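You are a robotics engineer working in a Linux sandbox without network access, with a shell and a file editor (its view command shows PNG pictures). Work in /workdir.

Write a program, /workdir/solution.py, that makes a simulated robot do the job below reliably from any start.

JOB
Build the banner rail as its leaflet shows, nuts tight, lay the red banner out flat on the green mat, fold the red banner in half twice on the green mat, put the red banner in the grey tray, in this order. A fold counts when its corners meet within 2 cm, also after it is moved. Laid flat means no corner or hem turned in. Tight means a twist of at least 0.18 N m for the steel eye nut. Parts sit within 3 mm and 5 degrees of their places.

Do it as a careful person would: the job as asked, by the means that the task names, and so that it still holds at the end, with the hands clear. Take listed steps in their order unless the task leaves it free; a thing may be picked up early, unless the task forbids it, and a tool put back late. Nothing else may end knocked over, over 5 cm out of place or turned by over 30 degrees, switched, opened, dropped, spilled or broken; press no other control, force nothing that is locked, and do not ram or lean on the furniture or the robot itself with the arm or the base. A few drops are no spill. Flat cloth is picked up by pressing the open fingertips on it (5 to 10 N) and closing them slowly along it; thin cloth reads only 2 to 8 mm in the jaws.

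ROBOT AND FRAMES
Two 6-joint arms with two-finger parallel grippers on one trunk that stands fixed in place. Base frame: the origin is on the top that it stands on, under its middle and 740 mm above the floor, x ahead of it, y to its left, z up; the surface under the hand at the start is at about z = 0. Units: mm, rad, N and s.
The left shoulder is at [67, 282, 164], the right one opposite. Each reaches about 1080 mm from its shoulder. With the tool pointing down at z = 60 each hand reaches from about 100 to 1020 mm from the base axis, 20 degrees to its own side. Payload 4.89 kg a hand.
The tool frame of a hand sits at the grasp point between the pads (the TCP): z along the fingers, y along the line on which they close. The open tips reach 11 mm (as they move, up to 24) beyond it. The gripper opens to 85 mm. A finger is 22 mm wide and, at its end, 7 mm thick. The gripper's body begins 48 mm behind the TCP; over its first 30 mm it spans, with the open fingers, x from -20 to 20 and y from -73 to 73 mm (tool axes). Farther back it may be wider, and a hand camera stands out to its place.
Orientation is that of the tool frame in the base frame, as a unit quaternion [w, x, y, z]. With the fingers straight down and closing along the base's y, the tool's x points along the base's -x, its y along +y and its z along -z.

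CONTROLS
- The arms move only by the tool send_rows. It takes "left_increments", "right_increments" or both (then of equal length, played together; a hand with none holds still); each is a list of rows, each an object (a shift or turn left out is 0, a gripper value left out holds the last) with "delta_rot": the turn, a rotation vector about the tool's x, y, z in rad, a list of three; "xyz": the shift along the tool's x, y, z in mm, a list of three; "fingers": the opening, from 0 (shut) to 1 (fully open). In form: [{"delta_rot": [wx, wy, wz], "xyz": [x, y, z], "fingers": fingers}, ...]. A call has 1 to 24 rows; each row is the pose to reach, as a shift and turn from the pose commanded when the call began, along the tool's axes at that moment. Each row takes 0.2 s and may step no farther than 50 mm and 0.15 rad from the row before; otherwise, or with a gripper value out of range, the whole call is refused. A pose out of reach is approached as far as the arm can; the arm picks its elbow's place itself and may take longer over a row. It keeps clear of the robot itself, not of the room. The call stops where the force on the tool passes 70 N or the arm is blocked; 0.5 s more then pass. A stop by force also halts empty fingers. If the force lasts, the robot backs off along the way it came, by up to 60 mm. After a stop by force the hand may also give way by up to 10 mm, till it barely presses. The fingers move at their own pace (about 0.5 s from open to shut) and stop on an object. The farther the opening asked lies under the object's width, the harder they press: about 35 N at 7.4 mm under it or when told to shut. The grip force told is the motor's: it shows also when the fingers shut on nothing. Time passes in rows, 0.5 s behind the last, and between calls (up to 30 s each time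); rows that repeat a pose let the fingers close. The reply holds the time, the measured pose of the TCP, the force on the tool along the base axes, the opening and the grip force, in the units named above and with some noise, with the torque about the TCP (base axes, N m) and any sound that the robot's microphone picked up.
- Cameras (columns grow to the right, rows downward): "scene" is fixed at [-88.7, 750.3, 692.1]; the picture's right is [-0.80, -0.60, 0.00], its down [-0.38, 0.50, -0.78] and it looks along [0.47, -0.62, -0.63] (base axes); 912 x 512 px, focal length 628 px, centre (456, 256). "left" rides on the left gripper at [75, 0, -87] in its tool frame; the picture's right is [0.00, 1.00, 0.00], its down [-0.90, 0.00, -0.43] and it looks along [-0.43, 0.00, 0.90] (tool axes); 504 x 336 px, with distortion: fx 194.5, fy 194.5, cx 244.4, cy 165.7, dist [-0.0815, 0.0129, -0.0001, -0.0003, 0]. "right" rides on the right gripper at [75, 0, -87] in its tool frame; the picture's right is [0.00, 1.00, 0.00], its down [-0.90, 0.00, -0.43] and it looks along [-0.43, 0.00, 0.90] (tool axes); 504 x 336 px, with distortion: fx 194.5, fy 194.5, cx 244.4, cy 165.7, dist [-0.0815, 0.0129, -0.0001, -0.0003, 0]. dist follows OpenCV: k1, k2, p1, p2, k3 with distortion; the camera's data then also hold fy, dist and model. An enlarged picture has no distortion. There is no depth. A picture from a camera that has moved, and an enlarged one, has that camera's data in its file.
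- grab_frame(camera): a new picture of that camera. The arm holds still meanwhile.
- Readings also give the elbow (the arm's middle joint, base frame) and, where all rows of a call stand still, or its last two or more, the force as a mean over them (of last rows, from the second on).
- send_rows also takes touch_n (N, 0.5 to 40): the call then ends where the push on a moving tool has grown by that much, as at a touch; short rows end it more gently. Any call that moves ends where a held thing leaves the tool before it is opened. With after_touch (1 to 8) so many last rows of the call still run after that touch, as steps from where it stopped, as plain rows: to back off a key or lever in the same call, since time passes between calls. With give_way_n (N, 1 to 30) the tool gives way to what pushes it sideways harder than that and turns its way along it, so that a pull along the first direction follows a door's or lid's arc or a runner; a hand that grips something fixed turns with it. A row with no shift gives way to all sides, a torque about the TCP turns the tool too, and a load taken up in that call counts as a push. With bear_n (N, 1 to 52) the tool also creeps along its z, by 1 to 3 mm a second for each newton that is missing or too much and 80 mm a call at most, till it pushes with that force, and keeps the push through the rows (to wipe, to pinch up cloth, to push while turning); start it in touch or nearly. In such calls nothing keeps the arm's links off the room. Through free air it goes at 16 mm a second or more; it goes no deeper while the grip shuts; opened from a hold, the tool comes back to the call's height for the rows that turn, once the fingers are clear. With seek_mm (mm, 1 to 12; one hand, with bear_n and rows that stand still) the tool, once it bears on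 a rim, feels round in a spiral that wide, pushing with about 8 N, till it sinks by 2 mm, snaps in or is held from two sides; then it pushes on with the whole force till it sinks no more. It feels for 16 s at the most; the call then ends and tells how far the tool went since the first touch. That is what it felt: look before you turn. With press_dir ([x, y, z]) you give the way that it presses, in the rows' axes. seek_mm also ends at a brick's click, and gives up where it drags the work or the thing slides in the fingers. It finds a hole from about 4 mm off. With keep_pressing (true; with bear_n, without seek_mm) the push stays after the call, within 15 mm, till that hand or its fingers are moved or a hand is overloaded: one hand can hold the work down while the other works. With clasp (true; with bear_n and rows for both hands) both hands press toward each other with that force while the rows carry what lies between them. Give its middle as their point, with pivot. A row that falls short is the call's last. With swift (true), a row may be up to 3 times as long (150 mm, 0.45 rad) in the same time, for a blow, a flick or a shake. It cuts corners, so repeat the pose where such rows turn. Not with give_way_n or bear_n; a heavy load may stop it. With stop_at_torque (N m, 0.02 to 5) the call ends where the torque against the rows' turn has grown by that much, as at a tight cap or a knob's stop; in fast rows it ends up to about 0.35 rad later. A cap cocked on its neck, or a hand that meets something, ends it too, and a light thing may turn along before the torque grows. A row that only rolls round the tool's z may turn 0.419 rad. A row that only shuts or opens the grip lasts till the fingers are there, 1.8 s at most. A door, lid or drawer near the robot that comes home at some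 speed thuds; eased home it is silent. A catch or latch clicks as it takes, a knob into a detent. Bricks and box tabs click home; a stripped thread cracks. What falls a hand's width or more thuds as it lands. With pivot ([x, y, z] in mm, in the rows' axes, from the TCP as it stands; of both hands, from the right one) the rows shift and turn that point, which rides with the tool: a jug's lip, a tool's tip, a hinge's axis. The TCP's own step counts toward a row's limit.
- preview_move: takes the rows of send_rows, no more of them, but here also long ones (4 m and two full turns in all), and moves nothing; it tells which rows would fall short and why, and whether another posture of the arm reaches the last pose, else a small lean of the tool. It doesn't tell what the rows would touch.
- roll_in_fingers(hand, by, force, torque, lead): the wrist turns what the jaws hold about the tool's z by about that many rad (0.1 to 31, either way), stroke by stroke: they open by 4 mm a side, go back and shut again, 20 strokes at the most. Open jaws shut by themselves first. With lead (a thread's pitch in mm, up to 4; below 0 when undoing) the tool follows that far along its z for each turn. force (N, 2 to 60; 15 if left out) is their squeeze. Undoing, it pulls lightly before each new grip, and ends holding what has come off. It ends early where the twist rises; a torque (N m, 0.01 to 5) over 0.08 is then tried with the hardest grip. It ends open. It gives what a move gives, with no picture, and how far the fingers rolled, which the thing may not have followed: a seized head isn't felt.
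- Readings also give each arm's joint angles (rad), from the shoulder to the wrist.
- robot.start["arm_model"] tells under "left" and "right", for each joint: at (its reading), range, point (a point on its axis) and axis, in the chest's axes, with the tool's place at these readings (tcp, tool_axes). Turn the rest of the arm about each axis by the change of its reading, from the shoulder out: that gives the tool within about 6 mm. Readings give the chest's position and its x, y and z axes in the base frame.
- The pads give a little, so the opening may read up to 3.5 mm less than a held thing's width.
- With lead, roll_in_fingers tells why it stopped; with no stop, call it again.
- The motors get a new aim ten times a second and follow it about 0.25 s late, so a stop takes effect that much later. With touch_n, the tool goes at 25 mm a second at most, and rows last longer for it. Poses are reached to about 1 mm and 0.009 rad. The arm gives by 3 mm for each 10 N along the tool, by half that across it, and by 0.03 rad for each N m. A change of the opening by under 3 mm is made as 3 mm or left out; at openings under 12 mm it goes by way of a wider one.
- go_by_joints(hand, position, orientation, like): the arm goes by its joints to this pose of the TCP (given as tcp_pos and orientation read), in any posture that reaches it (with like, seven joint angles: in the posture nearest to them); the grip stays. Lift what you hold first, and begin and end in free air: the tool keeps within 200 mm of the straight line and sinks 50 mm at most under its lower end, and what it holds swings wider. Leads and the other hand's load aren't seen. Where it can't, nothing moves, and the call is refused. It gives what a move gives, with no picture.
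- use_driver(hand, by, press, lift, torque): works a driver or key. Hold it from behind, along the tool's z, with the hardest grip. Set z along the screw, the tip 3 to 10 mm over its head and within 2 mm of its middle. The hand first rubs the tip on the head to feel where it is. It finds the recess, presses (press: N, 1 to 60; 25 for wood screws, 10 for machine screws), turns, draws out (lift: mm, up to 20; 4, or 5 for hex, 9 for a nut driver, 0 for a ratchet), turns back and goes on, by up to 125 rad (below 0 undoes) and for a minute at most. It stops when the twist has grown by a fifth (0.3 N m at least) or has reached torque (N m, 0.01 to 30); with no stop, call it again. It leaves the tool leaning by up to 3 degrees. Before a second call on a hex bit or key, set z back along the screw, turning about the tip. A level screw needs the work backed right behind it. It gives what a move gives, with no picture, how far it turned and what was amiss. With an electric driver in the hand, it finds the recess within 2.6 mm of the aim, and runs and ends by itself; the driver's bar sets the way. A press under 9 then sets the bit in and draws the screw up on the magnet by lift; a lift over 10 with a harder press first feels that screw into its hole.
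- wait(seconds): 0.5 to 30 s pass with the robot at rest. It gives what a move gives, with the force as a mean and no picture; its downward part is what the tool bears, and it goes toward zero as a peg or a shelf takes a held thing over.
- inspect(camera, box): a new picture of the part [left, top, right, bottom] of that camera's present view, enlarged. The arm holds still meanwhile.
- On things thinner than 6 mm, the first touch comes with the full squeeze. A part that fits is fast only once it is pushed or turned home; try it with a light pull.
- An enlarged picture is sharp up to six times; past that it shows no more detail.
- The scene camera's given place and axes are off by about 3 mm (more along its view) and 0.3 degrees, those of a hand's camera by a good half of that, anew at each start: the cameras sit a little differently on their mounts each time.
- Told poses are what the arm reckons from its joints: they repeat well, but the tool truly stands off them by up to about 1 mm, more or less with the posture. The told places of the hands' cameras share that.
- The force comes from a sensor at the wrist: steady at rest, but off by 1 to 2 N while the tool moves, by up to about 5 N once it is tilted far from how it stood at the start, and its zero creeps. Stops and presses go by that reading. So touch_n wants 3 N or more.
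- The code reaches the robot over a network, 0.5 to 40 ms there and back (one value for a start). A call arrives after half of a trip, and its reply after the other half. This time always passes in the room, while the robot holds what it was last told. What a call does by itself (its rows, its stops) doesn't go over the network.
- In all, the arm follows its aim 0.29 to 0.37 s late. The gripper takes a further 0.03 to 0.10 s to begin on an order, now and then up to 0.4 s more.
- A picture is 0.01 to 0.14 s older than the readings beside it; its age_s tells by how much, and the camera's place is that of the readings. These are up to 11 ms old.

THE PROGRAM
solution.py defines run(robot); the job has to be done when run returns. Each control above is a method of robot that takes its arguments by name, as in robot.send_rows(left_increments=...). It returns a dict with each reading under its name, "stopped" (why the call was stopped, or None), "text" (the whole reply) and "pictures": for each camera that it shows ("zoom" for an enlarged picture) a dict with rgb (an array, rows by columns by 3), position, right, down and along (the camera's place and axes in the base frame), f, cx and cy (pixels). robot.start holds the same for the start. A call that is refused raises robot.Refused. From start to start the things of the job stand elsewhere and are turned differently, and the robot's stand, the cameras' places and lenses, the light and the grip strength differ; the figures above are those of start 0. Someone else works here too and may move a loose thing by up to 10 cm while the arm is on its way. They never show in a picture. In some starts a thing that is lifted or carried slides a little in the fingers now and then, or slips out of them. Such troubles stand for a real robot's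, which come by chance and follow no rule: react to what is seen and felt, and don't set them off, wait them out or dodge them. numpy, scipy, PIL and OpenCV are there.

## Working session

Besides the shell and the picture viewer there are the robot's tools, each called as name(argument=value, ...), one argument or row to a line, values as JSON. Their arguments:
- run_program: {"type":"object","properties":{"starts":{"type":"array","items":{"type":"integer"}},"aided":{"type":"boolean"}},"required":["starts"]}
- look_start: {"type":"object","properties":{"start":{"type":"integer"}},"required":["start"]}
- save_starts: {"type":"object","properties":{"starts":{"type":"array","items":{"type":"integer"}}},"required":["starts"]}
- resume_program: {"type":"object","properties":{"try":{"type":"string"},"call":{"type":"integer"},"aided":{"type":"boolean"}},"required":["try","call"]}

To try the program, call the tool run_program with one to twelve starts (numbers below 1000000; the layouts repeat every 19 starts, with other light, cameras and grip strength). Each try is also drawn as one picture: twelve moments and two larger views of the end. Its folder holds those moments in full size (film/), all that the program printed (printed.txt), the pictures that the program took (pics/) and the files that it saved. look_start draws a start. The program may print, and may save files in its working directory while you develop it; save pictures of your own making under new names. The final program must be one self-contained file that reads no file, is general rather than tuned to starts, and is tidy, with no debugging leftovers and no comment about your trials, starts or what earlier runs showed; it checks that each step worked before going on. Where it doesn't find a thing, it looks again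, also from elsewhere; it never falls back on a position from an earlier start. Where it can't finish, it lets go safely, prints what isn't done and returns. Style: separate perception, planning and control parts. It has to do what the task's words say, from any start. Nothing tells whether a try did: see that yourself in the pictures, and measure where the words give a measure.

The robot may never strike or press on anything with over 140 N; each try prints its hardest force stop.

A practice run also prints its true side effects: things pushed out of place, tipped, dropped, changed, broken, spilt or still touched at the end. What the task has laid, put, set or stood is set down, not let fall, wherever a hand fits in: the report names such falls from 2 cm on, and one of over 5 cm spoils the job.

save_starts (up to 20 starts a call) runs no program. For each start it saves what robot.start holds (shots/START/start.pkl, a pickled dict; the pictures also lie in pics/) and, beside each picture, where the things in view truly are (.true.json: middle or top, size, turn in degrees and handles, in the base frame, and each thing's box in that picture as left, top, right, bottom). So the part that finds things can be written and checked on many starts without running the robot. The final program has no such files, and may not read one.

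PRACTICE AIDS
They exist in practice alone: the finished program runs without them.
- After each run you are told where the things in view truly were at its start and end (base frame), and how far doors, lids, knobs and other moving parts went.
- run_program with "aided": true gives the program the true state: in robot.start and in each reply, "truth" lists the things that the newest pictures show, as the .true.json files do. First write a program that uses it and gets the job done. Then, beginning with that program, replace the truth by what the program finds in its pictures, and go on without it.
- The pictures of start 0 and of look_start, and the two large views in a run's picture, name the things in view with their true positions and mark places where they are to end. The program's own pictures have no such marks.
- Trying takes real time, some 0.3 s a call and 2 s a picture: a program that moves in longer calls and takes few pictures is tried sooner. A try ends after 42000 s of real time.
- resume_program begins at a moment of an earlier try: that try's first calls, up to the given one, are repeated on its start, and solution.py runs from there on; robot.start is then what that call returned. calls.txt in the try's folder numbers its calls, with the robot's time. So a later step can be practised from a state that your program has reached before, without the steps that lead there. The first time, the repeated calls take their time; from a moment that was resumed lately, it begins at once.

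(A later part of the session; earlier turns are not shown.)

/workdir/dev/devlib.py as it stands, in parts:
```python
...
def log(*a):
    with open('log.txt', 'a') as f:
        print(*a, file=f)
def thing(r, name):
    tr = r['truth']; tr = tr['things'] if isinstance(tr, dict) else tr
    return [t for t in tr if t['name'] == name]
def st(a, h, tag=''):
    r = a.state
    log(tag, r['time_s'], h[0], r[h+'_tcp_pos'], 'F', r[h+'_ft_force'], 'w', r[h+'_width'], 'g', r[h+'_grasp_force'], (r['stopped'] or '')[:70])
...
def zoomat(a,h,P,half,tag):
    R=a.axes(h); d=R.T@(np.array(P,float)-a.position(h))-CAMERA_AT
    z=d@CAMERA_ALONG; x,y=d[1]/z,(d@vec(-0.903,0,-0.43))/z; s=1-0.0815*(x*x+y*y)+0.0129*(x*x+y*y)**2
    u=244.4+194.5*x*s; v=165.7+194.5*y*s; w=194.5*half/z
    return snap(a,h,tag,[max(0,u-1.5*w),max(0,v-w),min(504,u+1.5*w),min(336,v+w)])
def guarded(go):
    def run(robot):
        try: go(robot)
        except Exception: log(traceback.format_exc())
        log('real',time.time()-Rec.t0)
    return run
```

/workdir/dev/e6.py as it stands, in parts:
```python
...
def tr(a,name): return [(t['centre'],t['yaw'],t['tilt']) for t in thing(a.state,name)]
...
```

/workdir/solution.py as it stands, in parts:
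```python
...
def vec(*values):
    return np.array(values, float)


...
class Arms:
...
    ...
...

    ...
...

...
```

```bash
cd /workdir && cat src/50_arms.py && cat dev/devlib.py && cat dev/e6.py && cat dev/pk.py
```

```text
# ======================================================================================
# Control: the two arms
# ======================================================================================

class Arms:
    """Moves the hands to poses in the base frame and keeps the newest readings."""

    ROWS = 24

    def __init__(self, robot):
        self.robot = robot
        self.state = robot.start

    def call(self, control, **arguments):
        reply = getattr(self.robot, control)(**arguments)
        if "left_tcp_pos" in reply:
            self.state = reply
        return reply

    def position(self, hand):
        return np.array(self.state[hand + "_tcp_pos"], float)

    def axes(self, hand):
        w, x, y, z = self.state[hand + "_orientation"]
        return Rotation.from_quat([x, y, z, w]).as_matrix()

    def width(self, hand):
        return float(self.state[hand + "_width"])

    def force(self, hand):
        return np.array(self.state.get(hand + "_mean force", self.state[hand + "_ft_force"]), float)

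    def joints(self, hand):
        return np.array(self.state[hand + "_joint angles"], float)

    def play(self, tracks, **options):
        """Runs equally long lists of (position, axes, opening or None), one pose a row."""
        length = len(next(iter(tracks.values())))
        base = {hand: (self.position(hand), self.axes(hand)) for hand in tracks}
        for first in range(0, length, self.ROWS):
            increments = {}
            for hand, poses in tracks.items():
                p0, r0 = base[hand]
                rows = []
                for p, r, opening in poses[first:first + self.ROWS]:
                    row = {"xyz": (r0.T @ (p - p0)).tolist(), "delta_rot": rotvec_of(r0.T @ r).tolist()}
                    if opening is not None:
                        row["fingers"] = float(np.clip(opening / 85.0, 0, 1))
                    rows.append(row)
                    base[hand] = (p, r)
                increments[hand + "_increments"] = rows
            reply = self.call("send_rows", **increments, **options)
            if reply["stopped"]:
                break
        return reply

    def follow(self, stages, step=48.0, swing=0.145, **options):
        """Passes through stages, each {hand: (position, axes, opening)}; None keeps a value."""
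        hands = [hand for hand in HANDS if any(hand in stage for stage in stages)]
        now = {hand: (self.position(hand), self.axes(hand)) for hand in hands}
        tracks = {hand: [] for hand in hands}
        for stage in stages:
            legs = {}
            for hand in hands:
                p0, r0 = now[hand]
                p, r, opening = (tuple(stage.get(hand, ())) + (None,) * 3)[:3]
                now[hand] = (p0 if p is None else np.asarray(p, float), r0 if r is None else r)
                legs[hand] = (p0, r0, now[hand][0] - p0, rotvec_of(r0.T @ now[hand][1]), opening)
            pace = stage.get("step", step)
            count = max([stage.get("rows", 1)] + [
                math.ceil(max(norm(leg[2]) / pace, norm(leg[3]) / swing) - 1e-6) for leg in legs.values()])
            for hand, (p0, r0, shift, rotation, opening) in legs.items():
                tracks[hand] += [(p0 + shift * k / count, r0 @ turn(rotation * k / count), opening)
                                 for k in range(1, count + 1)]
        if max([step] + [stage.get("step", 0) for stage in stages]) > 50 or swing > 0.15:
            options["swift"] = True
        return self.play(tracks, **options)

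    def move(self, hand, position=None, axes=None, opening=None, **options):
        return self.follow([{hand: (position, axes, opening)}], **options)

    def shift(self, hand, offset, opening=None, **options):
        return self.move(hand, self.position(hand) + offset, None, opening, **options)

    def travel(self, goals, clearance=0.0, step=90.0, swing=0.3, opening=None):
        """Takes hands to {hand: (position, axes)} in arcs, no lower than clearance on the way."""
        routes = {}
        for hand, (p1, r1) in goals.items():
            p0, r0 = self.position(hand), self.axes(hand)
            start, end = at_height(p0, max(p0[2], clearance)), at_height(p1, max(p1[2], clearance))
            routes[hand] = [(p0, r0), (start, r0)] + swing_path(hand, (start, r0), (end, r1)) + [(p1, r1)]
        costs = {hand: np.cumsum([0.0] + [
            max(norm(b[0] - a[0]) / step, norm(rotvec_of(a[1].T @ b[1])) / swing, 1e-4)
            for a, b in zip(route, route[1:])]) for hand, route in routes.items()}
        count = math.ceil(max(cost[-1] for cost in costs.values()) + 0.8)
        shares = np.cumsum([0.6] + [1.0] * (count - 2) + [0.6])[:count]
        tracks = {}
        for hand, route in routes.items():
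            marks = np.interp(shares / shares[-1] * costs[hand][-1], costs[hand], np.arange(len(route)))
            tracks[hand] = []
            for mark in marks:
                k = min(int(mark), len(route) - 2)
                (p0, r0), (p1, r1), part = route[k], route[k + 1], mark - k
                tracks[hand].append((p0 + (p1 - p0) * part, r0 @ turn(rotvec_of(r0.T @ r1) * part), opening))
        return self.play(tracks, **({"swift": True} if step > 48 or swing > 0.145 else {}))

    def can_follow(self, hand, poses):
        p0, r0 = self.position(hand), self.axes(hand)
        rows = [{"xyz": (r0.T @ (p - p0)).tolist(), "delta_rot": rotvec_of(r0.T @ r).tolist()} for p, r in poses]
        return self.call("preview_move", **{hand + "_increments": rows})["text"].startswith("every row")

import pickle, time, random, traceback
class Rec:
    n = 0
    t0 = time.time()
def log(*a):
    with open('log.txt', 'a') as f:
        print(*a, file=f)
def thing(r, name):
    tr = r['truth']; tr = tr['things'] if isinstance(tr, dict) else tr
    return [t for t in tr if t['name'] == name]
def st(a, h, tag=''):
    r = a.state
    log(tag, r['time_s'], h[0], r[h+'_tcp_pos'], 'F', r[h+'_ft_force'], 'w', r[h+'_width'], 'g', r[h+'_grasp_force'], (r['stopped'] or '')[:70])
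def snap(a, h, tag, box=None):
    r = a.call('inspect', camera=h, box=box) if box else a.call('grab_frame', camera=h)
    pic = r['pictures']['zoom' if box else h]
    Rec.n += 1
    pickle.dump({'pic': pic, 'truth': r.get('truth'), 'hand': h, 'state': {k: v for k, v in a.state.items() if k not in ('pictures', 'truth', 'text', 'arm_model')}}, open(f'{Rec.n:03d}_{tag}.pkl', 'wb'))
    return r
def corners(r):
    t=thing(r,'red banner')[0]; return np.array(t['own_corners']),np.array(t['centre']),t
def zoomat(a,h,P,half,tag):
    R=a.axes(h); d=R.T@(np.array(P,float)-a.position(h))-CAMERA_AT
    z=d@CAMERA_ALONG; x,y=d[1]/z,(d@vec(-0.903,0,-0.43))/z; s=1-0.0815*(x*x+y*y)+0.0129*(x*x+y*y)**2
    u=244.4+194.5*x*s; v=165.7+194.5*y*s; w=194.5*half/z
    return snap(a,h,tag,[max(0,u-1.5*w),max(0,v-w),min(504,u+1.5*w),min(336,v+w)])
def guarded(go):
    def run(robot):
        try: go(robot)
        except Exception: log(traceback.format_exc())
        log('real',time.time()-Rec.t0)
    return run
PARK=(at_height(ARM_BASE['left']+380*direction(2.25),400),tool(2.25))
def over(p,yaw,h=150,pitch=0.0):
    R=tool(yaw,pitch); return (np.array(p,float)+UP*h+np.r_[direction(yaw)*35,0],R)
def pick(a,h,p,R,op,tag,half=30):
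    a.travel({h:(p+UP*60,R)},130,opening=op); st(a,h,'hover '+tag)
    zoomat(a,h,p-UP*18,half,'hover_'+tag)
    a.move(h,p,R,step=30); st(a,h,'down')
    a.move(h,opening=0); st(a,h,'shut')
    zoomat(a,h,p-UP*18,half,'shut_'+tag)
    a.shift(h,UP*60); st(a,h,'up')
def tr(a,name): return [(t['centre'],t['yaw'],t['tilt']) for t in thing(a.state,name)]
def go(robot):
    a=Arms(robot)
    a.travel({'left':PARK,'right':(vec(400,0,340),tool(0))},340); st(a,'left','park'); log(a.state['left_joint angles'])
    seen={}
    for k,p in enumerate((vec(420,270,300),vec(170,260,300))):
        a.travel({'right':(p,tool(0))},300); st(a,'right','survey')
        r=snap(a,'right',f'sv{k}')
        r=snap(a,'right',f'sv{k}z',[150,0,420,185])
    a.travel({'right':(vec(250,250,330),tool(0))},300)
    r=snap(a,'right','all')
    rail=np.array(thing(r,'banner rail')[0]['centre']); studs=[at_height(rail+vec(s*120,0,0),51) for s in (-1,1)]
    strip=thing(r,'black clamp strip')[0]; sp=[np.array(t['centre']) for t in thing(r,'white nylon spacer')]; nuts=thing(r,'steel eye nut')
    log(sp,[(t['centre'],t['yaw']) for t in nuts])
    for s in studs:
        a.travel({'right':(s+vec(35,0,60),tool(0))},110); zoomat(a,'right',s,30,'stud')
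    p=at_height(strip['centre'],25.5); y=wrap(math.radians(strip['yaw']),math.pi)
    for s in (-1,1):
        q=at_height(p[:2]+direction(y)*120*s,9)
        a.travel({'right':(q+vec(35,0,100),tool(0))},110); zoomat(a,'right',q,30,'hole')
    pick(a,'right',p,tool(y),50,'strip',45)
    a.travel({'right':(at_height(rail,75),tool(0))},90,step=45); a.move('right',at_height(rail,72),tool(0)); snap(a,'right','stripover')
    a.move('right',at_height(rail,38),touch_n=6); st(a,'right','stripdown'); log(tr(a,'black clamp strip'))
    if a.position('right')[2]>55:
        r=a.call('send_rows',right_increments=[{}]*4,bear_n=10,seek_mm=3); st(a,'right','seek'); log(r['text'].split('time_s')[0],r['text'].split('chest axes')[1][60:])
        a.move('right',at_height(a.position('right'),38),touch_n=6); st(a,'right','stripdown')
    a.move('right',opening=50); a.shift('right',UP*70); log(tr(a,'black clamp strip'))
    sp.sort(key=lambda p:norm(p[:2]-ARM_BASE['right']))
    for p,s in zip(sp,studs):
        pick(a,'right',at_height(p,25.5),tool(0.8),40,'spacer')
        a.travel({'right':(at_height(s,72),tool(0.8))},90,step=60); a.move('right',at_height(s,70),tool(0.8)); zoomat(a,'right',s,30,'spover')
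        a.move('right',at_height(s,50),touch_n=5); st(a,'right','spdown'); 
        if a.position('right')[2]>63:
            r=a.call('send_rows',right_increments=[{}]*4,bear_n=10,seek_mm=3); st(a,'right','seek'); log(r['text'].split('time_s')[0],r['text'].split('chest axes')[1][60:])
        a.move('right',opening=40); a.shift('right',UP*70); r=zoomat(a,'right',s,30,'spdone'); log(tr(a,'white nylon spacer'))
    # nut by hand-over: right picks, left takes
    nuts.sort(key=lambda t:norm(np.array(t['centre'][:2])-ARM_BASE['right']))
    t=nuts[0]; y=math.radians(t['yaw']-90); p=at_height(np.array(t['centre'][:2])-direction(y)*20.5,26.5)
    flip=abs(wrap(y-arm_heading('right',p)))>2.8
    pick(a,'right',p,tool(y+math.pi*flip),44,'nut',35)
    R1=a.axes('right'); ax=R1.T@vec(math.cos(y)*0.956,math.sin(y)*0.956,-0.292); ring=R1.T@(np.array(t['centre'])+R1@ax*4.5-p)
    P=vec(380,0,260); Rr=tool(math.pi/2,-0.93) if not flip else tool(-math.pi/2,0.93)
    A=Rr@ax; z2=-A; x2=vec(-1,0,0); x2=unit(x2-z2*(x2@z2)); Rl=np.c_[x2,np.cross(z2,x2),z2]
    a.travel({'right':(P-Rr@ring,Rr)},200); st(a,'right','present')
    a.travel({'left':(P+A*80,Rl)},300,opening=30); st(a,'left','pre'); zoomat(a,'left',P,35,'ho_pre'); zoomat(a,'right',P,45,'ho_r')
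    log(tr(a,'steel eye nut'))
    a.move('left',P+A*16,Rl,step=25); st(a,'left','in'); log('want',P+A*16); zoomat(a,'left',P,35,'ho_in')
    a.move('left',opening=0); st(a,'left','shut'); st(a,'right','shut')
    a.move('right',opening=45); a.shift('right',-Rr[:,2]*60); zoomat(a,'right',P,45,'ho_after'); zoomat(a,'left',P,30,'ho_after')
    S=vec(rail[0]-60,rail[1]-95,3)
    a.travel({'right':(vec(380,-250,300),tool(0)),'left':(S+UP*50,tool(0))},200); 
    a.move('left',S+UP*30,touch_n=4); st(a,'left','stand'); a.move('left',opening=45); a.shift('left',UP*70); zoomat(a,'left',S+UP*15,35,'stood'); log(tr(a,'steel eye nut'))
    a.travel({'left':PARK},300)
    t=min(thing(a.state,'steel eye nut'),key=lambda t:t['tilt']); y=math.radians(t['yaw']); y=wrap(y-2.5,math.pi)+2.5
    p=at_height(t['centre'],3+41)
    pick(a,'right',p,tool(y),45,'upnut',35)
    s=studs[0]; y=arm_heading('right',s)+2.0
    a.travel({'right':(at_height(s,51+41+6),tool(y))},120,step=60); a.move('right',at_height(s,51+41+4),tool(y)); zoomat(a,'right',s,30,'nutover')
    a.move('right',at_height(s,80),touch_n=5); st(a,'right','nutdown'); log(tr(a,'steel eye nut'))
    for k in range(18):
        r=a.call('send_rows',right_increments=[{'delta_rot':[0,0,math.pi*i/8],'xyz':[0,0,0.5*i/8]} for i in range(1,9)],stop_at_torque=0.3)
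        st(a,'right','turn'); log(a.state['right_ft_torque'],tr(a,'steel eye nut')[:2])
        if r['stopped']: log(r['text'].split('time_s')[0]); break
        a.call('send_rows',right_increments=[{'fingers':0.5}]+[{'delta_rot':[0,0,-math.pi*i/8]} for i in range(1,9)]+[{'delta_rot':[0,0,-math.pi],'fingers':0}]); st(a,'right','regrip')
    a.move('right',opening=45); a.shift('right',UP*70); zoomat(a,'right',s,35,'nutdone'); log(tr(a,'steel eye nut'))
run=guarded(go)
import sys,cv2,numpy as np,glob,os,pickle
def sheet(files,cols=3,scale=1.0,out='/workdir/view/a.png'):
    ims=[]
    for f in files:
        if f.endswith('.pkl'):
            d=pickle.load(open(f,'rb')); im=d['pic']['rgb'][:,:,::-1].copy()
        else: im=cv2.imread(f)
        im=cv2.resize(im,(int(504*scale),int(504*scale*im.shape[0]/im.shape[1])),interpolation=cv2.INTER_AREA if scale<=1 else cv2.INTER_CUBIC)
        tag=[p for p in f.split('/') if 'start' in p]
        cv2.putText(im,(tag[0].split('start')[1] if tag else '')+' '+os.path.basename(f)[:-4],(4,14),0,0.45,(0,255,255),1)
        ims.append(im)
    H=max(i.shape[0] for i in ims)
    ims=[np.pad(i,((0,H-i.shape[0]),(0,0),(0,0))) for i in ims]
    while len(ims)%cols: ims.append(ims[0]*0)
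    cv2.imwrite(out,np.vstack([np.hstack(ims[i:i+cols]) for i in range(0,len(ims),cols)]))
if __name__=='__main__':
    sheet(sys.argv[3:],int(sys.argv[1]),float(sys.argv[2]))
```

```bash
cd /workdir && ls runs/009_start0 runs/009_start5 | head -80; cut -c1-260 runs/009_start0/log.txt | head -70
```

```text
runs/009_start0:
001_sv0.pkl
002_sv0z.pkl
003_sv1.pkl
004_sv1z.pkl
005_all.pkl
006_stud.pkl
007_stud.pkl
008_hole.pkl
009_hole.pkl
010_hover_strip.pkl
011_shut_strip.pkl
012_stripover.pkl
013_hover_spacer.pkl
014_shut_spacer.pkl
015_spover.pkl
016_spdone.pkl
017_hover_spacer.pkl
018_shut_spacer.pkl
019_spover.pkl
020_spdone.pkl
021_hover_nut.pkl
022_shut_nut.pkl
023_ho_pre.pkl
024_ho_r.pkl
025_ho_in.pkl
026_ho_after.pkl
027_ho_after.pkl
028_stood.pkl
029_hover_upnut.pkl
030_shut_upnut.pkl
031_nutover.pkl
032_nutdone.pkl
calls.txt
film
film.png
log.txt
pics
printed.txt
solution.py

runs/009_start5:
001_sv0.pkl
002_sv0z.pkl
003_sv1.pkl
004_sv1z.pkl
005_all.pkl
006_stud.pkl
007_stud.pkl
008_hole.pkl
009_hole.pkl
010_hover_strip.pkl
011_shut_strip.pkl
012_stripover.pkl
013_hover_spacer.pkl
014_shut_spacer.pkl
015_spover.pkl
016_spdone.pkl
017_hover_spacer.pkl
018_shut_spacer.pkl
019_spover.pkl
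020_spdone.pkl
021_hover_nut.pkl
022_shut_nut.pkl
023_ho_pre.pkl
024_ho_r.pkl
025_ho_in.pkl
026_ho_after.pkl
027_ho_after.pkl
028_stood.pkl
029_hover_upnut.pkl
030_shut_upnut.pkl
031_nutover.pkl
032_nutdone.pkl
calls.txt
film
film.png
log.txt
pics
printed.txt
park 3.4 l [-179.1, 715.4, 400.0] F [0.9, 0.0, 0.3] w 85.2 g 0.1 
[-2.613, -0.309, 0.0, 1.691, 1.379, 1.569, -0.361]
survey 4.9 r [421.0, 269.9, 299.9] F [0.0, -0.4, 0.0] w 85.2 g 0.0 
survey 6.5 r [227.0, 270.8, 300.9] F [0.1, 0.0, -0.2] w 85.2 g 0.1 
[array([121., 293.,   5.]), array([368., 423.,   5.])] [([274.0, 437.0, 8.0], 161.0), ([389.0, 364.0, 8.0], 29.0)]
hover strip 19.6 r [349.0, 296.0, 84.9] F [0.2, 0.0, 0.0] w 50.0 g 0.0 
down 20.7 r [347.8, 297.0, 25.9] F [0.2, 0.3, -0.2] w 50.0 g 0.1 
shut 22.6 r [347.7, 296.9, 25.7] F [-0.2, 0.2, 0.3] w 28.0 g 35.2 
up 23.8 r [348.2, 297.3, 85.4] F [0.1, 0.0, -0.7] w 28.0 g 35.2 
stripdown 28.1 r [371.6, 235.0, 49.7] F [0.6, 1.0, 1.5] w 28.0 g 34.7 stopped in row 1 (right hand): the force on the tool changed by as muc
[([372.0, 235.0, 29.0], 0.0, 0)]
[([372.0, 235.0, 29.0], 0.0, 0)]
hover spacer 32.2 r [119.9, 292.4, 96.8] F [0.5, -0.5, 0.5] w 40.0 g 0.0 
down 33.2 r [120.3, 292.0, 96.8] F [0.4, 0.0, 0.6] w 40.0 g 0.1 
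shut 34.3 r [120.3, 292.0, 96.8] F [0.5, -0.1, 0.6] w 0.0 g 26.9 
up 35.5 r [120.6, 291.9, 156.6] F [0.2, -0.1, -0.2] w 0.0 g 26.4 
spdown 39.1 r [252.8, 234.7, 74.7] F [-0.7, 1.0, 1.3] w 0.0 g 26.8 stopped in row 1 (right hand): the force on the tool changed by as muc
seek 56.4 r [250.2, 233.7, 75.0] F [4.3, -5.0, 8.6] w 0.0 g 26.5 
 , 1.0]]
[([368.0, 423.0, 5.0], 15.0, 0)]
hover spacer 61.5 r [368.2, 422.5, 84.6] F [0.2, 0.0, 0.3] w 40.0 g 0.1 
down 62.7 r [368.0, 422.4, 25.5] F [0.1, 0.5, 0.4] w 40.0 g 0.0 
shut 63.9 r [368.0, 422.4, 25.6] F [0.3, 0.8, 0.8] w 17.2 g 34.9 
up 65.0 r [367.9, 423.0, 85.3] F [0.5, 0.0, -0.2] w 17.2 g 34.4 
spdown 69.0 r [492.4, 234.0, 73.2] F [0.1, -0.2, -0.1] w 17.2 g 35.2 stopped in row 1 (right hand): the force on the tool changed by as muc
seek 72.4 r [494.3, 236.5, 58.4] F [0.7, 0.4, 1.4] w 17.2 g 34.6 stopped in row 4 (right hand): it sank and bears again, or is held fro
 d in row 4 (right hand): it sank and bears again, or is held from two sides; the commanded pose is now the measured one
[([498.0, 238.0, 43.0], -8.0, 56)]
hover nut 77.2 r [379.0, 382.3, 86.2] F [0.5, 0.0, -0.4] w 44.0 g 0.2 
down 78.4 r [379.3, 382.1, 26.9] F [0.2, -0.2, -0.1] w 44.0 g 0.1 
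shut 79.5 r [379.2, 382.1, 26.8] F [0.4, 0.1, 0.4] w 22.0 g 35.4 
up 80.7 r [378.6, 381.6, 86.5] F [0.2, 0.1, -0.2] w 22.0 g 34.4 
present 83.8 r [380.7, -30.6, 252.0] F [2.5, 2.3, -1.3] w 22.0 g 35.2 
pre 87.8 l [379.4, 64.3, 307.0] F [1.4, -0.8, 1.0] w 30.4 g 0.0 
[([274.0, 437.0, 8.0], 161.0, 107), ([382.0, -3.0, 257.0], -180.0, 54)]
in 89.2 l [378.9, 12.4, 270.0] F [0.5, -0.1, 0.9] w 30.0 g 0.1 
want [379.97331999  12.87327383 269.49069592]
shut 90.4 l [379.3, 12.4, 269.6] F [-0.9, 1.3, 0.4] w 6.0 g 34.0 
shut 90.4 r [381.4, -30.9, 252.4] F [3.9, 0.2, -1.2] w 22.0 g 35.1 
stand 97.3 l [312.3, 139.8, 42.9] F [0.5, 0.2, 1.4] w 6.0 g 33.6 stopped in row 1 (left hand): the force on the tool changed by as much
[([274.0, 437.0, 8.0], 161.0, 107), ([315.0, 140.0, 23.0], -180.0, 0)]
hover upnut 107.7 r [316.1, 139.6, 103.8] F [0.3, -0.2, -0.2] w 44.8 g 0.2 
down 108.9 r [315.8, 139.3, 45.0] F [0.2, 0.0, 0.1] w 44.8 g 0.0 
shut 110.0 r [315.7, 139.1, 44.8] F [0.5, -0.1, 0.5] w 6.0 g 33.5 
up 111.2 r [314.6, 139.9, 104.9] F [0.2, -0.2, -0.6] w 6.0 g 33.7 
nutdown 114.8 r [252.2, 235.2, 92.6] F [0.2, 0.3, 1.2] w 6.0 g 33.9 stopped in row 1 (right hand): the force on the tool changed by as muc
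[([274.0, 437.0, 8.0], 161.0, 107), ([252.0, 235.0, 71.0], 177.0, 0)]
turn 117.2 r [252.6, 235.1, 92.6] F [0.7, 0.2, 0.3] w 6.0 g 34.0 
[-0.01, 0.07, 0.0] [([274.0, 437.0, 8.0], 161.0, 107), ([255.0, 235.0, 71.0], -3.0, 1)]
regrip 120.9 r [252.8, 235.2, 91.8] F [-0.2, 0.1, 0.0] w 0.0 g 27.1 
turn 123.4 r [252.9, 235.2, 91.6] F [0.0, -0.1, 0.2] w 0.0 g 26.9 
[0.01, 0.01, -0.01] [([274.0, 437.0, 8.0], 161.0, 107), ([238.0, 301.0, 8.0], -91.0, 107)]
regrip 126.9 r [252.8, 235.0, 91.3] F [0.1, 0.0, -0.1] w 0.0 g 25.4 
turn 129.2 r [252.7, 234.7, 91.3] F [0.0, 0.2, -0.1] w 0.0 g 25.4 
[-0.04, 0.01, 0.02] [([274.0, 437.0, 8.0], 161.0, 107), ([238.0, 301.0, 8.0], -91.0, 107)]
regrip 133.0 r [252.7, 234.8, 91.1] F [0.1, -0.2, -0.2] w 0.0 g 26.2 
turn 135.3 r [252.7, 234.7, 90.9] F [0.2, 0.1, -0.3] w 0.0 g 26.2 
[-0.01, 0.03, 0.0] [([274.0, 437.0, 8.0], 161.0, 107), ([238.0, 301.0, 8.0], -91.0, 107)]
regrip 139.7 r [252.7, 234.7, 90.8] F [0.4, -0.4, 0.0] w 0.0 g 28.4 
turn 142.1 r [253.0, 234.8, 90.6] F [0.2, -0.1, -0.2] w 0.0 g 27.8 
[0.01, 0.03, 0.0] [([274.0, 437.0, 8.0], 161.0, 107), ([238.0, 301.0, 8.0], -91.0, 107)]
regrip 146.0 r [252.9, 234.9, 90.3] F [0.1, 0.3, 0.0] w 0.0 g 28.0 
turn 148.4 r [252.8, 234.9, 89.6] F [0.1, 0.2, -0.2] w 0.0 g 27.9 
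[-0.01, 0.03, 0.0] [([274.0, 437.0, 8.0], 161.0, 107), ([238.0, 301.0, 8.0], -91.0, 107)]
regrip 152.0 r [252.7, 235.0, 89.3] F [0.0, 0.3, 0.2] w 0.0 g 26.7 
turn 154.3 r [252.9, 234.5, 89.0] F [0.1, 0.1, -0.1] w 0.0 g 26.6 
[0.0, 0.03, -0.01] [([274.0, 437.0, 8.0], 161.0, 107), ([238.0, 301.0, 8.0], -91.0, 107)]
regrip 158.1 r [252.8, 234.6, 89.1] F [0.5, 0.3, 0.2] w 0.0 g 28.2 
turn 160.4 r [252.9, 234.6, 88.9] F [0.1, 0.4, 0.0] w 0.0 g 28.1 
[-0.06, 0.01, 0.0] [([274.0, 437.0, 8.0], 161.0, 107), ([238.0, 301.0, 8.0], -91.0, 107)]
```

```bash
cd /workdir && python dev/pk.py 4 0.8 runs/009_start0/0{01,02,03,05,06,07,08,10,11,12,17,18,19,20,21,22}*.pkl
```

```text
(no output)
```

View /workdir/view/a.png

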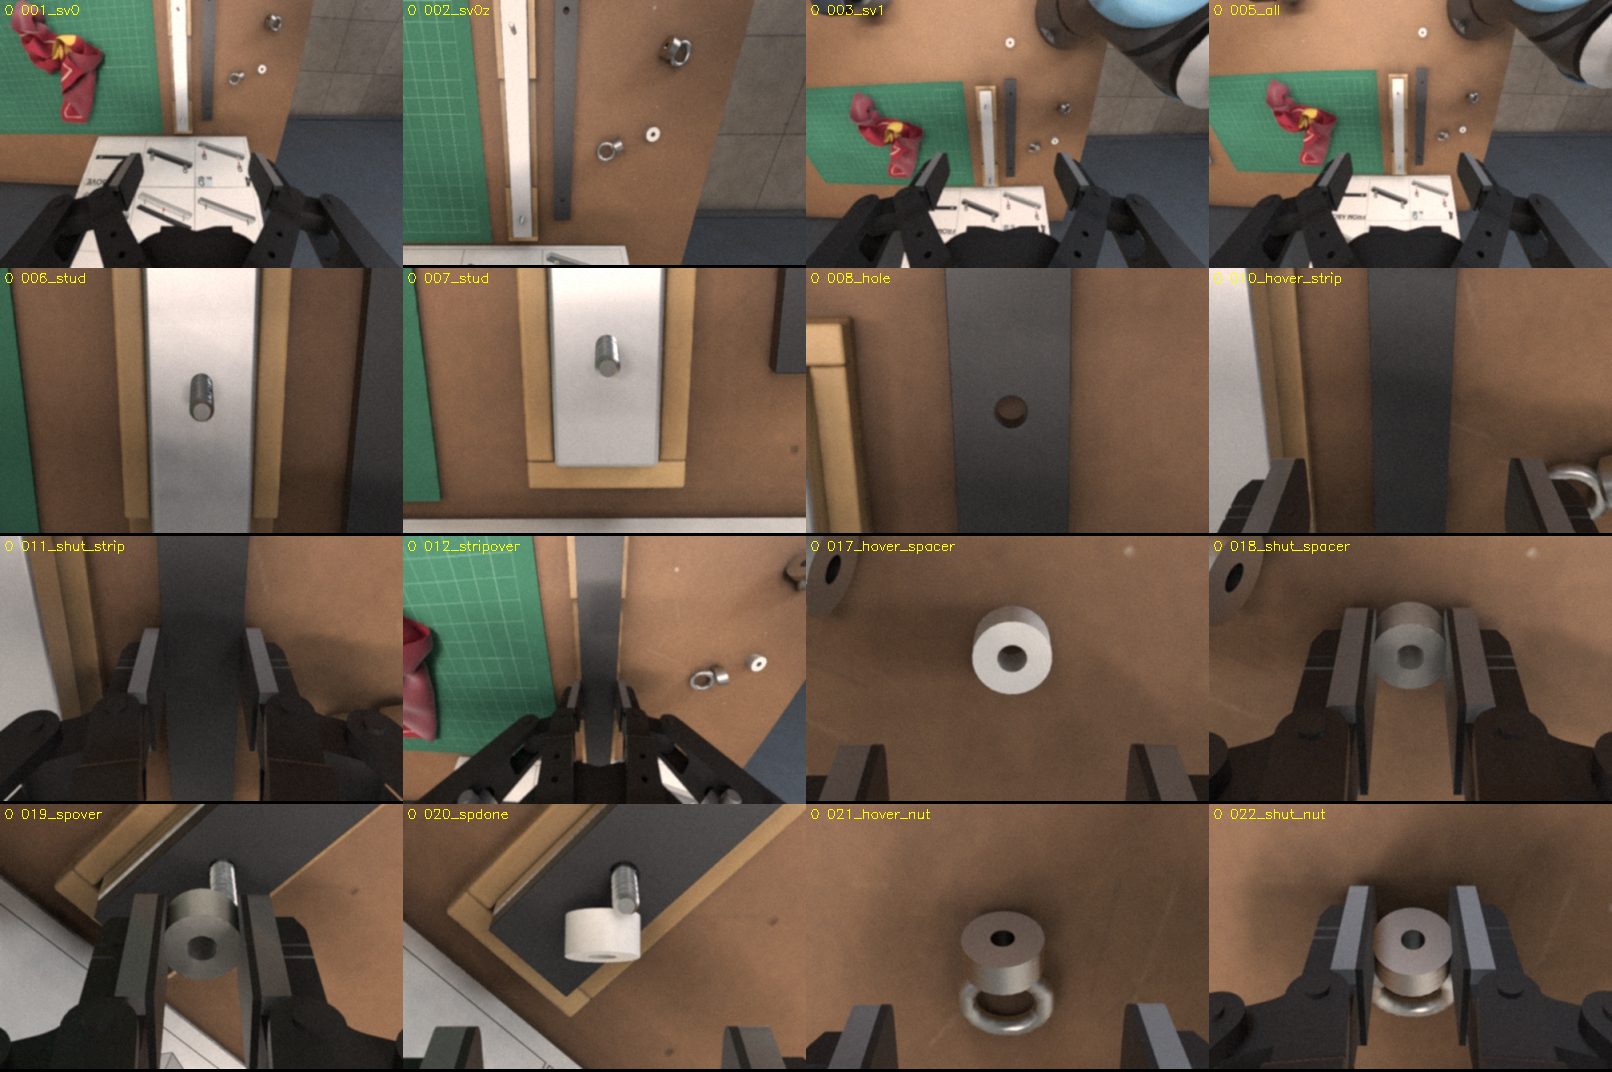

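```bash
cd /workdir && python dev/pk.py 4 0.8 runs/009_start0/0{23,24,25,26,27,28,29,30,31,32}*.pkl runs/009_start5/0{30,31,32}*.pkl runs/009_start13/0{15,19,31}*.pkl; grep -A3 -E "nutdown" runs/009_start5/log.txt | cut -c1-200; sed -n '/nutdown/,$p' runs/009_start5/log.txt | grep -v regrip | cut -c1-150 | head -44 | tail -40
```

```text
nutdown 126.2 r [252.3, 234.6, 92.4] F [-0.4, -0.3, 1.4] w 6.0 g 37.9 stopped in row 1 (right hand): the force on the tool changed by as muc
[([252.0, 235.0, 71.0], 177.0, 1), ([281.0, 382.0, 8.0], -63.0, 107)]
turn 128.6 r [252.2, 234.7, 92.4] F [-0.1, -0.2, -0.1] w 6.0 g 37.8 
[0.05, 0.01, 0.01] [([253.0, 235.0, 71.0], -3.0, 0), ([281.0, 382.0, 8.0], -63.0, 107)]
nutdown 126.2 r [252.3, 234.6, 92.4] F [-0.4, -0.3, 1.4] w 6.0 g 37.9 stopped in row 1 (right hand): the force on the tool changed by as muc
[([252.0, 235.0, 71.0], 177.0, 1), ([281.0, 382.0, 8.0], -63.0, 107)]
turn 128.6 r [252.2, 234.7, 92.4] F [-0.1, -0.2, -0.1] w 6.0 g 37.8 
[0.05, 0.01, 0.01] [([253.0, 235.0, 71.0], -3.0, 0), ([281.0, 382.0, 8.0], -63.0, 107)]
turn 134.6 r [254.0, 234.7, 92.7] F [4.3, -0.5, 2.6] w 6.0 g 37.3 
[-0.02, -0.24, 0.03] [([264.0, 234.0, 65.0], 176.0, 25), ([281.0, 382.0, 8.0], -63.0, 107)]
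turn 141.1 r [256.8, 234.7, 92.2] F [12.7, -1.9, 0.6] w 6.0 g 37.9 
[0.04, -0.49, 0.02] [([254.0, 235.0, 62.0], -3.0, 2), ([281.0, 382.0, 8.0], -63.0, 107)]
turn 147.9 r [256.8, 235.0, 91.5] F [12.4, -1.2, 1.6] w 6.0 g 37.8 
[-0.08, -0.41, 0.02] [([255.0, 235.0, 61.0], 177.0, 4), ([281.0, 382.0, 8.0], -63.0, 107)]
turn 154.9 r [257.3, 235.0, 91.1] F [12.9, -1.7, 2.1] w 6.0 g 37.8 
[0.02, -0.56, 0.04] [([254.0, 235.0, 61.0], -3.0, 3), ([281.0, 382.0, 8.0], -63.0, 107)]
turn 161.5 r [257.0, 235.0, 90.7] F [12.8, -1.6, 0.3] w 6.0 g 37.5 
[-0.04, -0.48, 0.02] [([255.0, 235.0, 62.0], 177.0, 3), ([281.0, 382.0, 8.0], -63.0, 107)]
turn 168.6 r [256.9, 235.1, 90.1] F [13.1, -1.8, 1.5] w 6.0 g 37.3 
[0.02, -0.58, 0.05] [([254.0, 235.0, 62.0], -3.0, 3), ([281.0, 382.0, 8.0], -63.0, 107)]
turn 175.3 r [257.1, 234.9, 89.9] F [14.1, -1.2, 2.3] w 6.0 g 37.5 
[-0.06, -0.49, 0.02] [([255.0, 235.0, 62.0], 177.0, 2), ([281.0, 382.0, 8.0], -63.0, 107)]
turn 182.4 r [257.2, 234.6, 89.4] F [12.9, -0.8, 1.7] w 6.0 g 37.5 
[-0.08, -0.43, 0.02] [([254.0, 234.0, 62.0], -3.0, 2), ([281.0, 382.0, 8.0], -63.0, 107)]
turn 189.1 r [256.9, 235.0, 88.8] F [12.9, -1.8, 0.6] w 6.0 g 37.9 
[-0.02, -0.48, 0.04] [([254.0, 235.0, 62.0], 178.0, 2), ([281.0, 382.0, 8.0], -63.0, 107)]
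turn 196.1 r [256.9, 234.4, 88.3] F [12.6, -1.7, 1.4] w 6.0 g 37.6 
[0.02, -0.52, 0.02] [([254.0, 234.0, 62.0], -3.0, 2), ([281.0, 382.0, 8.0], -63.0, 107)]
turn 202.8 r [256.8, 234.9, 87.8] F [13.9, -1.6, 2.3] w 6.0 g 37.8 
[0.06, -0.47, 0.03] [([255.0, 235.0, 62.0], 178.0, 3), ([281.0, 382.0, 8.0], -63.0, 107)]
turn 209.9 r [256.9, 234.7, 87.3] F [13.0, -0.9, 2.0] w 6.0 g 37.5 
[-0.01, -0.43, 0.05] [([254.0, 235.0, 62.0], -3.0, 2), ([281.0, 382.0, 8.0], -63.0, 107)]
turn 216.8 r [257.0, 234.3, 87.0] F [13.0, -1.4, 1.6] w 6.0 g 37.9 
[0.06, -0.47, 0.03] [([254.0, 234.0, 62.0], 177.0, 1), ([281.0, 382.0, 8.0], -63.0, 107)]
turn 223.9 r [257.1, 234.8, 86.3] F [13.8, -1.1, 2.2] w 6.0 g 37.5 
[0.01, -0.43, 0.02] [([254.0, 235.0, 62.0], -2.0, 2), ([281.0, 382.0, 8.0], -63.0, 107)]
turn 230.9 r [256.7, 235.1, 85.9] F [13.0, -1.7, 1.8] w 6.0 g 37.5 
[-0.01, -0.38, 0.03] [([254.0, 235.0, 62.0], 177.0, 2), ([281.0, 382.0, 8.0], -63.0, 107)]
turn 237.7 r [256.9, 234.7, 85.4] F [13.5, -2.1, 2.2] w 6.0 g 37.1 
[0.06, -0.34, 0.02] [([254.0, 235.0, 62.0], -3.0, 2), ([281.0, 382.0, 8.0], -63.0, 107)]
turn 244.7 r [257.0, 234.7, 85.1] F [13.1, -2.2, 2.5] w 6.0 g 38.0 
[0.12, -0.52, 0.04] [([254.0, 235.0, 62.0], 177.0, 2), ([281.0, 382.0, 8.0], -63.0, 107)]
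[([256.0, 235.0, 61.0], 177.0, 0), ([281.0, 382.0, 8.0], -63.0, 107)]
real 809.207870721817
```

View /workdir/view/a.png

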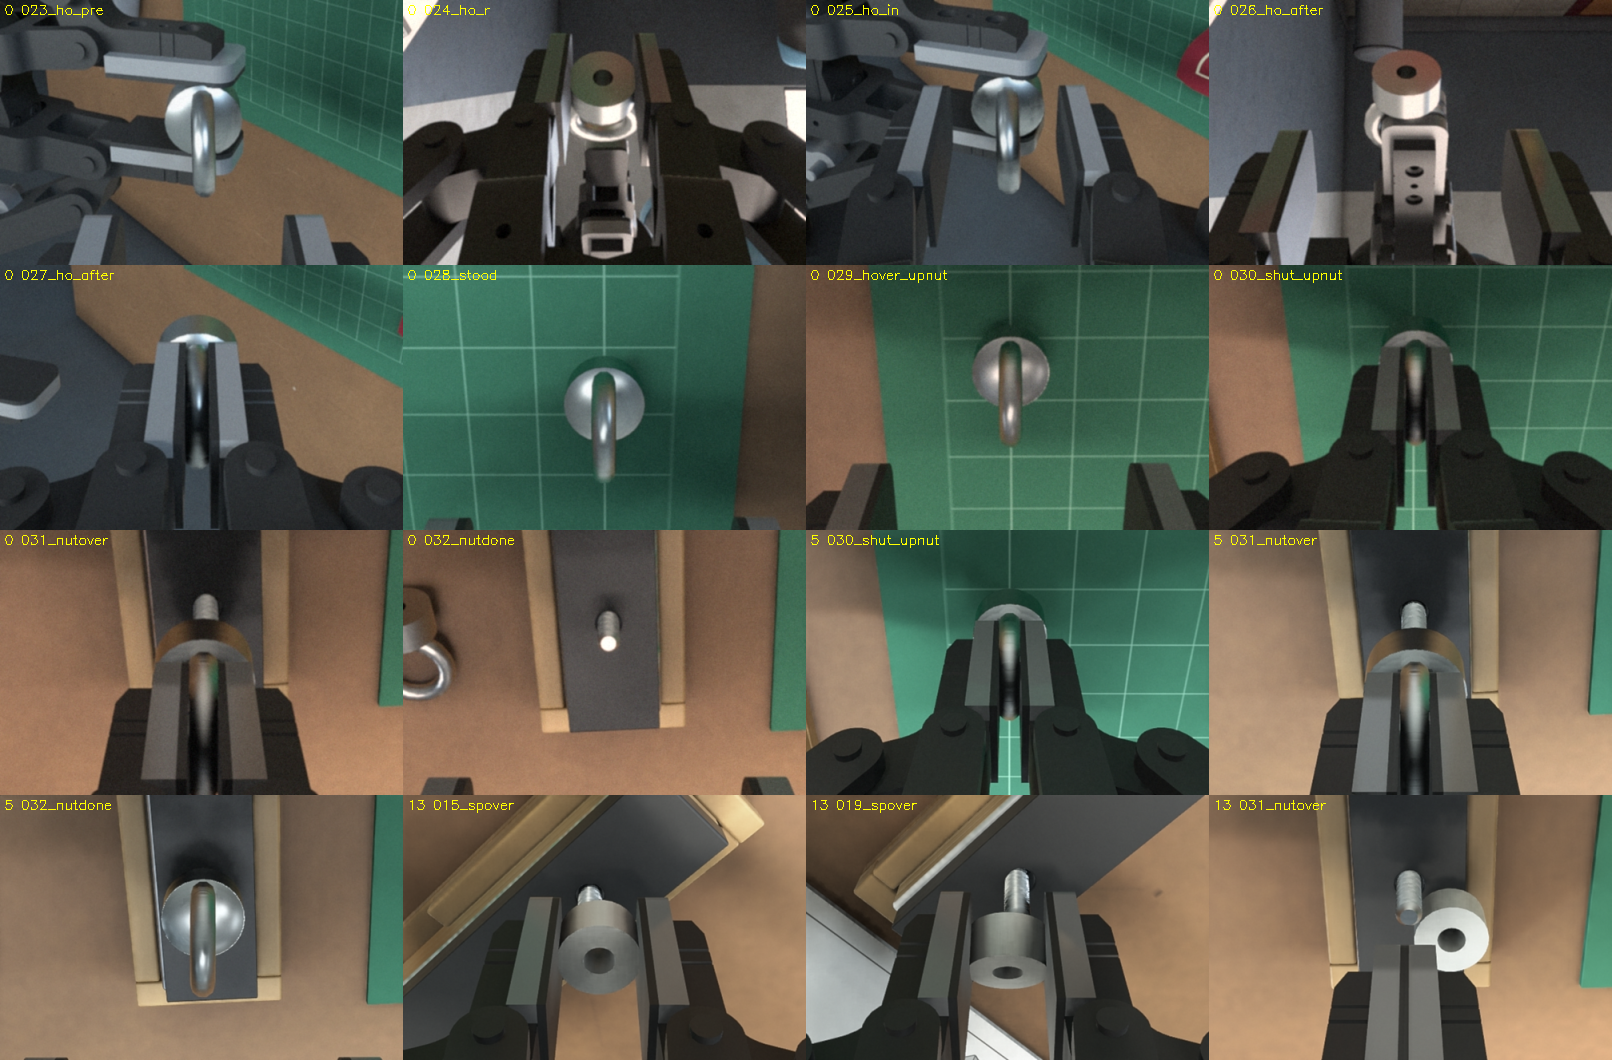

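```bash
cd /workdir && grep -n "" runs/009_start0/calls.txt | sed -n '76,92p' | cut -c1-200; grep -n -E "shut|nut|stand|in " runs/009_start13/log.txt | cut -c1-150 | head -24; python - <<'E'
import pickle
for f in ['runs/009_start5/031_nutover.pkl','runs/009_start5/032_nutdone.pkl']:
    d=pickle.load(open(f,'rb')); tr=d['truth']; tr=tr['things'] if isinstance(tr,dict) else tr
    for t in tr: print({k:v for k,v in t.items() if k not in('box','own_corners')})
E
```

```text
76:76 97.3 s send_rows
77:77 98.5 s send_rows
78:78 99.6 s send_rows
79:79 99.6 s inspect
80:80 103.6 s send_rows
81:81 107.7 s send_rows
82:82 107.7 s inspect
83:83 108.9 s send_rows
84:84 110.0 s send_rows
85:85 110.0 s inspect
86:86 111.2 s send_rows
87:87 112.7 s send_rows
88:88 113.6 s send_rows
89:89 113.7 s inspect
90:90 114.8 s send_rows
91:91 117.2 s send_rows
92:92 120.9 s send_rows
8:shut 22.4 r [298.5, 253.5, 25.1] F [-0.4, 0.3, 0.2] w 28.0 g 25.5 
10:stripdown 27.7 r [321.8, 185.0, 49.0] F [0.7, 1.2, 0.6] w 28.0 g 25.6 stopped in row 1 (right hand): the force on the tool changed by as muc
15:shut 34.1 r [40.3, 225.5, 25.1] F [0.0, 0.3, 0.4] w 17.9 g 25.9 
17:spdown 38.9 r [202.5, 184.2, 66.7] F [0.5, -0.1, 0.3] w 16.8 g 25.8 stopped in row 1 (right hand): the force on the tool changed by as muc
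18:seek 48.5 r [197.3, 179.2, 57.5] F [0.0, 0.3, 0.6] w 16.8 g 25.3 stopped in row 4 (right hand): it sank and bears again, or is held fro
19: d in row 4 (right hand): it sank and bears again, or is held from two sides; the commanded pose is now the measured one
23:shut 55.0 r [364.6, 318.7, 25.6] F [-0.6, 0.0, 0.2] w 17.1 g 25.7 
25:spdown 59.6 r [441.7, 184.6, 70.7] F [-0.8, -0.4, -0.6] w 16.8 g 26.1 stopped in row 1 (right hand): the force on the tool changed by as muc
26:seek 63.5 r [443.9, 187.0, 58.4] F [-0.2, -0.3, 1.7] w 16.8 g 25.8 stopped in row 4 (right hand): it sank and bears again, or is held fro
27: d in row 4 (right hand): it sank and bears again, or is held from two sides; the commanded pose is now the measured one
29:hover nut 67.8 r [76.0, 286.3, 125.6] F [-0.4, 0.5, -0.7] w 44.0 g 0.1 
31:shut 69.9 r [76.4, 286.2, 123.6] F [-0.5, -0.4, -0.3] w 0.0 g 15.6 
36:in 78.8 l [380.5, 12.5, 268.6] F [1.2, 3.8, 4.3] w 30.0 g 0.1 
38:shut 79.9 l [380.5, 12.6, 268.5] F [1.1, 3.6, 4.2] w 0.0 g 21.2 
39:shut 79.9 r [378.6, -31.3, 252.7] F [-2.5, -3.1, -0.5] w 0.0 g 15.7 
40:stand 86.2 l [262.0, 89.5, 32.7] F [-0.1, 0.0, -0.2] w 0.0 g 20.7 
42:hover upnut 95.3 r [257.5, 410.5, 103.2] F [-0.8, 0.3, 0.2] w 45.1 g 0.0 
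44:shut 97.6 r [259.5, 411.0, 44.4] F [-0.1, 0.0, 0.8] w 9.5 g 25.9 
45:up 99.0 r [259.4, 411.0, 104.3] F [-0.1, -0.6, -0.6] w 0.0 g 21.0 stopped in row 2 (right hand): the held thing left the tool; the comma
46:nutdown 103.2 r [201.4, 185.1, 80.1] F [0.1, 0.1, -0.5] w 0.0 g 20.6 
78:turn 167.2 r [201.5, 185.0, 75.2] F [-0.2, 0.5, -0.6] w 0.0 g 18.6 stopped in row 3 (right hand): the held thing left the tool; the comma
{'name': 'black clamp strip', 'centre': [371.0, 234.0, 29.0], 'size': [300.0, 28.0, 9.0], 'yaw': 0.0, 'tilt': 0, 'foot_top_z': [24.0, 33.0]}
{'name': 'white nylon spacer', 'centre': [142.0, 165.0, 9.0], 'size': [18.0, 17.0, 10.0], 'yaw': 148.0, 'tilt': 90, 'foot_top_z': [0.0, 17.0]}
{'name': 'white nylon spacer', 'centre': [542.0, 246.0, 5.0], 'size': [18.0, 17.0, 10.0], 'yaw': -1.0, 'tilt': 0, 'foot_top_z': [0.0, 10.0]}
{'name': 'steel eye nut', 'centre': [252.0, 235.0, 74.0], 'size': [31.0, 22.0, 40.0], 'yaw': 177.0, 'tilt': 1, 'foot_top_z': [54.0, 94.0]}
{'name': 'steel eye nut', 'centre': [281.0, 382.0, 8.0], 'size': [31.0, 22.0, 40.0], 'yaw': -63.0, 'tilt': 107, 'foot_top_z': [-10.0, 25.0]}
{'name': 'red banner', 'centre': [353.0, -125.0, 26.0], 'corners': [[233.0, -179.0, 4.0], [462.0, -229.0, 18.0], [478.0, -158.0, 18.0], [351.0, -26.0, 21.0]], 'top_z': 62.0, 'lies_open': 0.21}
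{'name': 'green mat', 'top': [372.0, -100.0, 3.0], 'size': [560.0, 340.0], 'yaw': -90.0}
{'name': 'grey tray', 'top': [332.0, -533.0, 4.0], 'size': [214.0, 314.0], 'yaw': -93.0}
{'name': 'banner rail', 'centre': [371.0, 234.0, 29.0], 'size': [300.0, 30.0, 45.0], 'yaw': 0.0, 'tilt': 0, 'foot_top_z': [6.0, 51.0]}
{'name': 'banner rail leaflet', 'centre': [648.0, 210.0, 133.0], 'size': [420.0, 193.0, 265.0], 'yaw': -90.0, 'tilt': 0, 'foot_top_z': [0.0, 265.0]}
{'name': 'black clamp strip', 'centre': [372.0, 234.0, 29.0], 'size': [300.0, 28.0, 9.0], 'yaw': 0.0, 'tilt': 0, 'foot_top_z': [24.0, 33.0]}
{'name': 'white nylon spacer', 'centre': [142.0, 165.0, 9.0], 'size': [18.0, 17.0, 10.0], 'yaw': 148.0, 'tilt': 90, 'foot_top_z': [0.0, 17.0]}
{'name': 'white nylon spacer', 'centre': [542.0, 246.0, 5.0], 'size': [18.0, 17.0, 10.0], 'yaw': -1.0, 'tilt': 0, 'foot_top_z': [0.0, 10.0]}
{'name': 'steel eye nut', 'centre': [256.0, 235.0, 61.0], 'size': [31.0, 22.0, 40.0], 'yaw': 177.0, 'tilt': 0, 'foot_top_z': [41.0, 81.0]}
{'name': 'steel eye nut', 'centre': [281.0, 382.0, 8.0], 'size': [31.0, 22.0, 40.0], 'yaw': -63.0, 'tilt': 107, 'foot_top_z': [-10.0, 25.0]}
{'name': 'red banner', 'centre': [353.0, -125.0, 26.0], 'corners': [[233.0, -179.0, 4.0], [462.0, -229.0, 18.0], [478.0, -158.0, 18.0], [351.0, -26.0, 21.0]], 'top_z': 62.0, 'lies_open': 0.21}
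{'name': 'green mat', 'top': [372.0, -100.0, 3.0], 'size': [560.0, 340.0], 'yaw': -90.0}
{'name': 'grey tray', 'top': [332.0, -533.0, 4.0], 'size': [214.0, 314.0], 'yaw': -93.0}
{'name': 'banner rail', 'centre': [371.0, 235.0, 29.0], 'size': [300.0, 30.0, 45.0], 'yaw': 0.0, 'tilt': 0, 'foot_top_z': [6.0, 51.0]}
{'name': 'banner rail leaflet', 'centre': [648.0, 210.0, 133.0], 'size': [420.0, 193.0, 265.0], 'yaw': -90.0, 'tilt': 0, 'foot_top_z': [0.0, 265.0]}
```

```bash
cd /workdir && cat > dev/e7.py <<'E'
def tr(a,name): return [(t['centre'],t['yaw'],t['tilt']) for t in thing(a.state,name) if t['centre'][2]>30]
def msg(r): return (r['stopped'] or '')[:200]
def go(robot):
    a=Arms(robot); st(a,'right','start'); log(a.joints('right'), tr(a,'steel eye nut'), thing(a.state,'banner rail')[0]['centre'])
    r=a.call('send_rows',right_increments=[{}]*4,bear_n=8); st(a,'right','bear'); log(tr(a,'steel eye nut'))
    r=a.call('send_rows',right_increments=[{}]*4,bear_n=8,seek_mm=3); st(a,'right','seek'); log(r['text'][:600]); log(tr(a,'steel eye nut'))
    zoomat(a,'right',vec(252,235,51),25,'seek')
    for k in range(5):
        r=a.call('send_rows',right_increments=[{'delta_rot':[0,0,0.3*i]} for i in range(1,4)],bear_n=6,give_way_n=3)
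        st(a,'right','turn'); log(a.state['right_ft_torque'],a.joints('right')[-1],tr(a,'steel eye nut'))
    zoomat(a,'right',vec(252,235,51),25,'turned')
    r=a.call('roll_in_fingers',hand='right',by=12,lead=1.0,torque=0.3); st(a,'right','roll'); log(r['text'][:600]); log(tr(a,'steel eye nut'))
    zoomat(a,'right',vec(252,235,51),25,'rolled')
run=guarded(go)
E
cat src/*.py dev/devlib.py dev/e7.py > solution.py
```

```text
(no output)
```

resume_program(
  try="009_start0",
  call=90,
  aided=true,
)

```text
start 0: the program ran to its end; ended at 193 s after 11 calls; force stops 0; side effects: none; picture: runs/010_start0/film.png
truly, at the start (base frame, mm): black clamp strip middle [348.0, 297.0, 5.0], turned 1.0 degrees; white nylon spacer middle [368.0, 423.0, 5.0], turned 15.0 degrees; steel eye nut middle [274.0, 437.0, 8.0], turned 161.0 degrees; steel eye nut middle [389.0, 364.0, 8.0], turned 29.0 degrees; red banner middle [347.0, -36.0, 23.0], its own corners [[218.0, -102.0, 4.0], [331.0, -54.0, 4.0], [498.0, -105.0, 4.0], [369.0, 24.0, 39.0]], 24% lying open; green mat top [372.0, -100.0, 3.0], turned -90.0 degrees; grey tray top [327.0, -535.0, 4.0], turned -103.0 degrees; banner rail leaflet middle [644.0, 200.0, 133.0], turned -90.0 degrees; banner rail middle [372.0, 235.0, 29.0], turned 0.0 degrees
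truly, at the end (base frame, mm): black clamp strip middle [371.0, 234.0, 29.0], turned 0.0 degrees; white nylon spacer middle [121.0, 293.0, 5.0], turned 81.0 degrees; white nylon spacer middle [533.0, 348.0, 5.0], turned -60.0 degrees; steel eye nut middle [274.0, 437.0, 8.0], turned 161.0 degrees; steel eye nut middle [257.0, 235.0, 68.0], turned -49.0 degrees; red banner middle [347.0, -36.0, 23.0], its own corners [[218.0, -102.0, 4.0], [331.0, -54.0, 4.0], [498.0, -105.0, 4.0], [369.0, 24.0, 39.0]], 24% lying open; green mat top [372.0, -100.0, 3.0], turned -90.0 degrees; banner rail middle [372.0, 235.0, 29.0], turned 0.0 degrees; banner rail leaflet middle [644.0, 200.0, 133.0], turned -90.0 degrees
```

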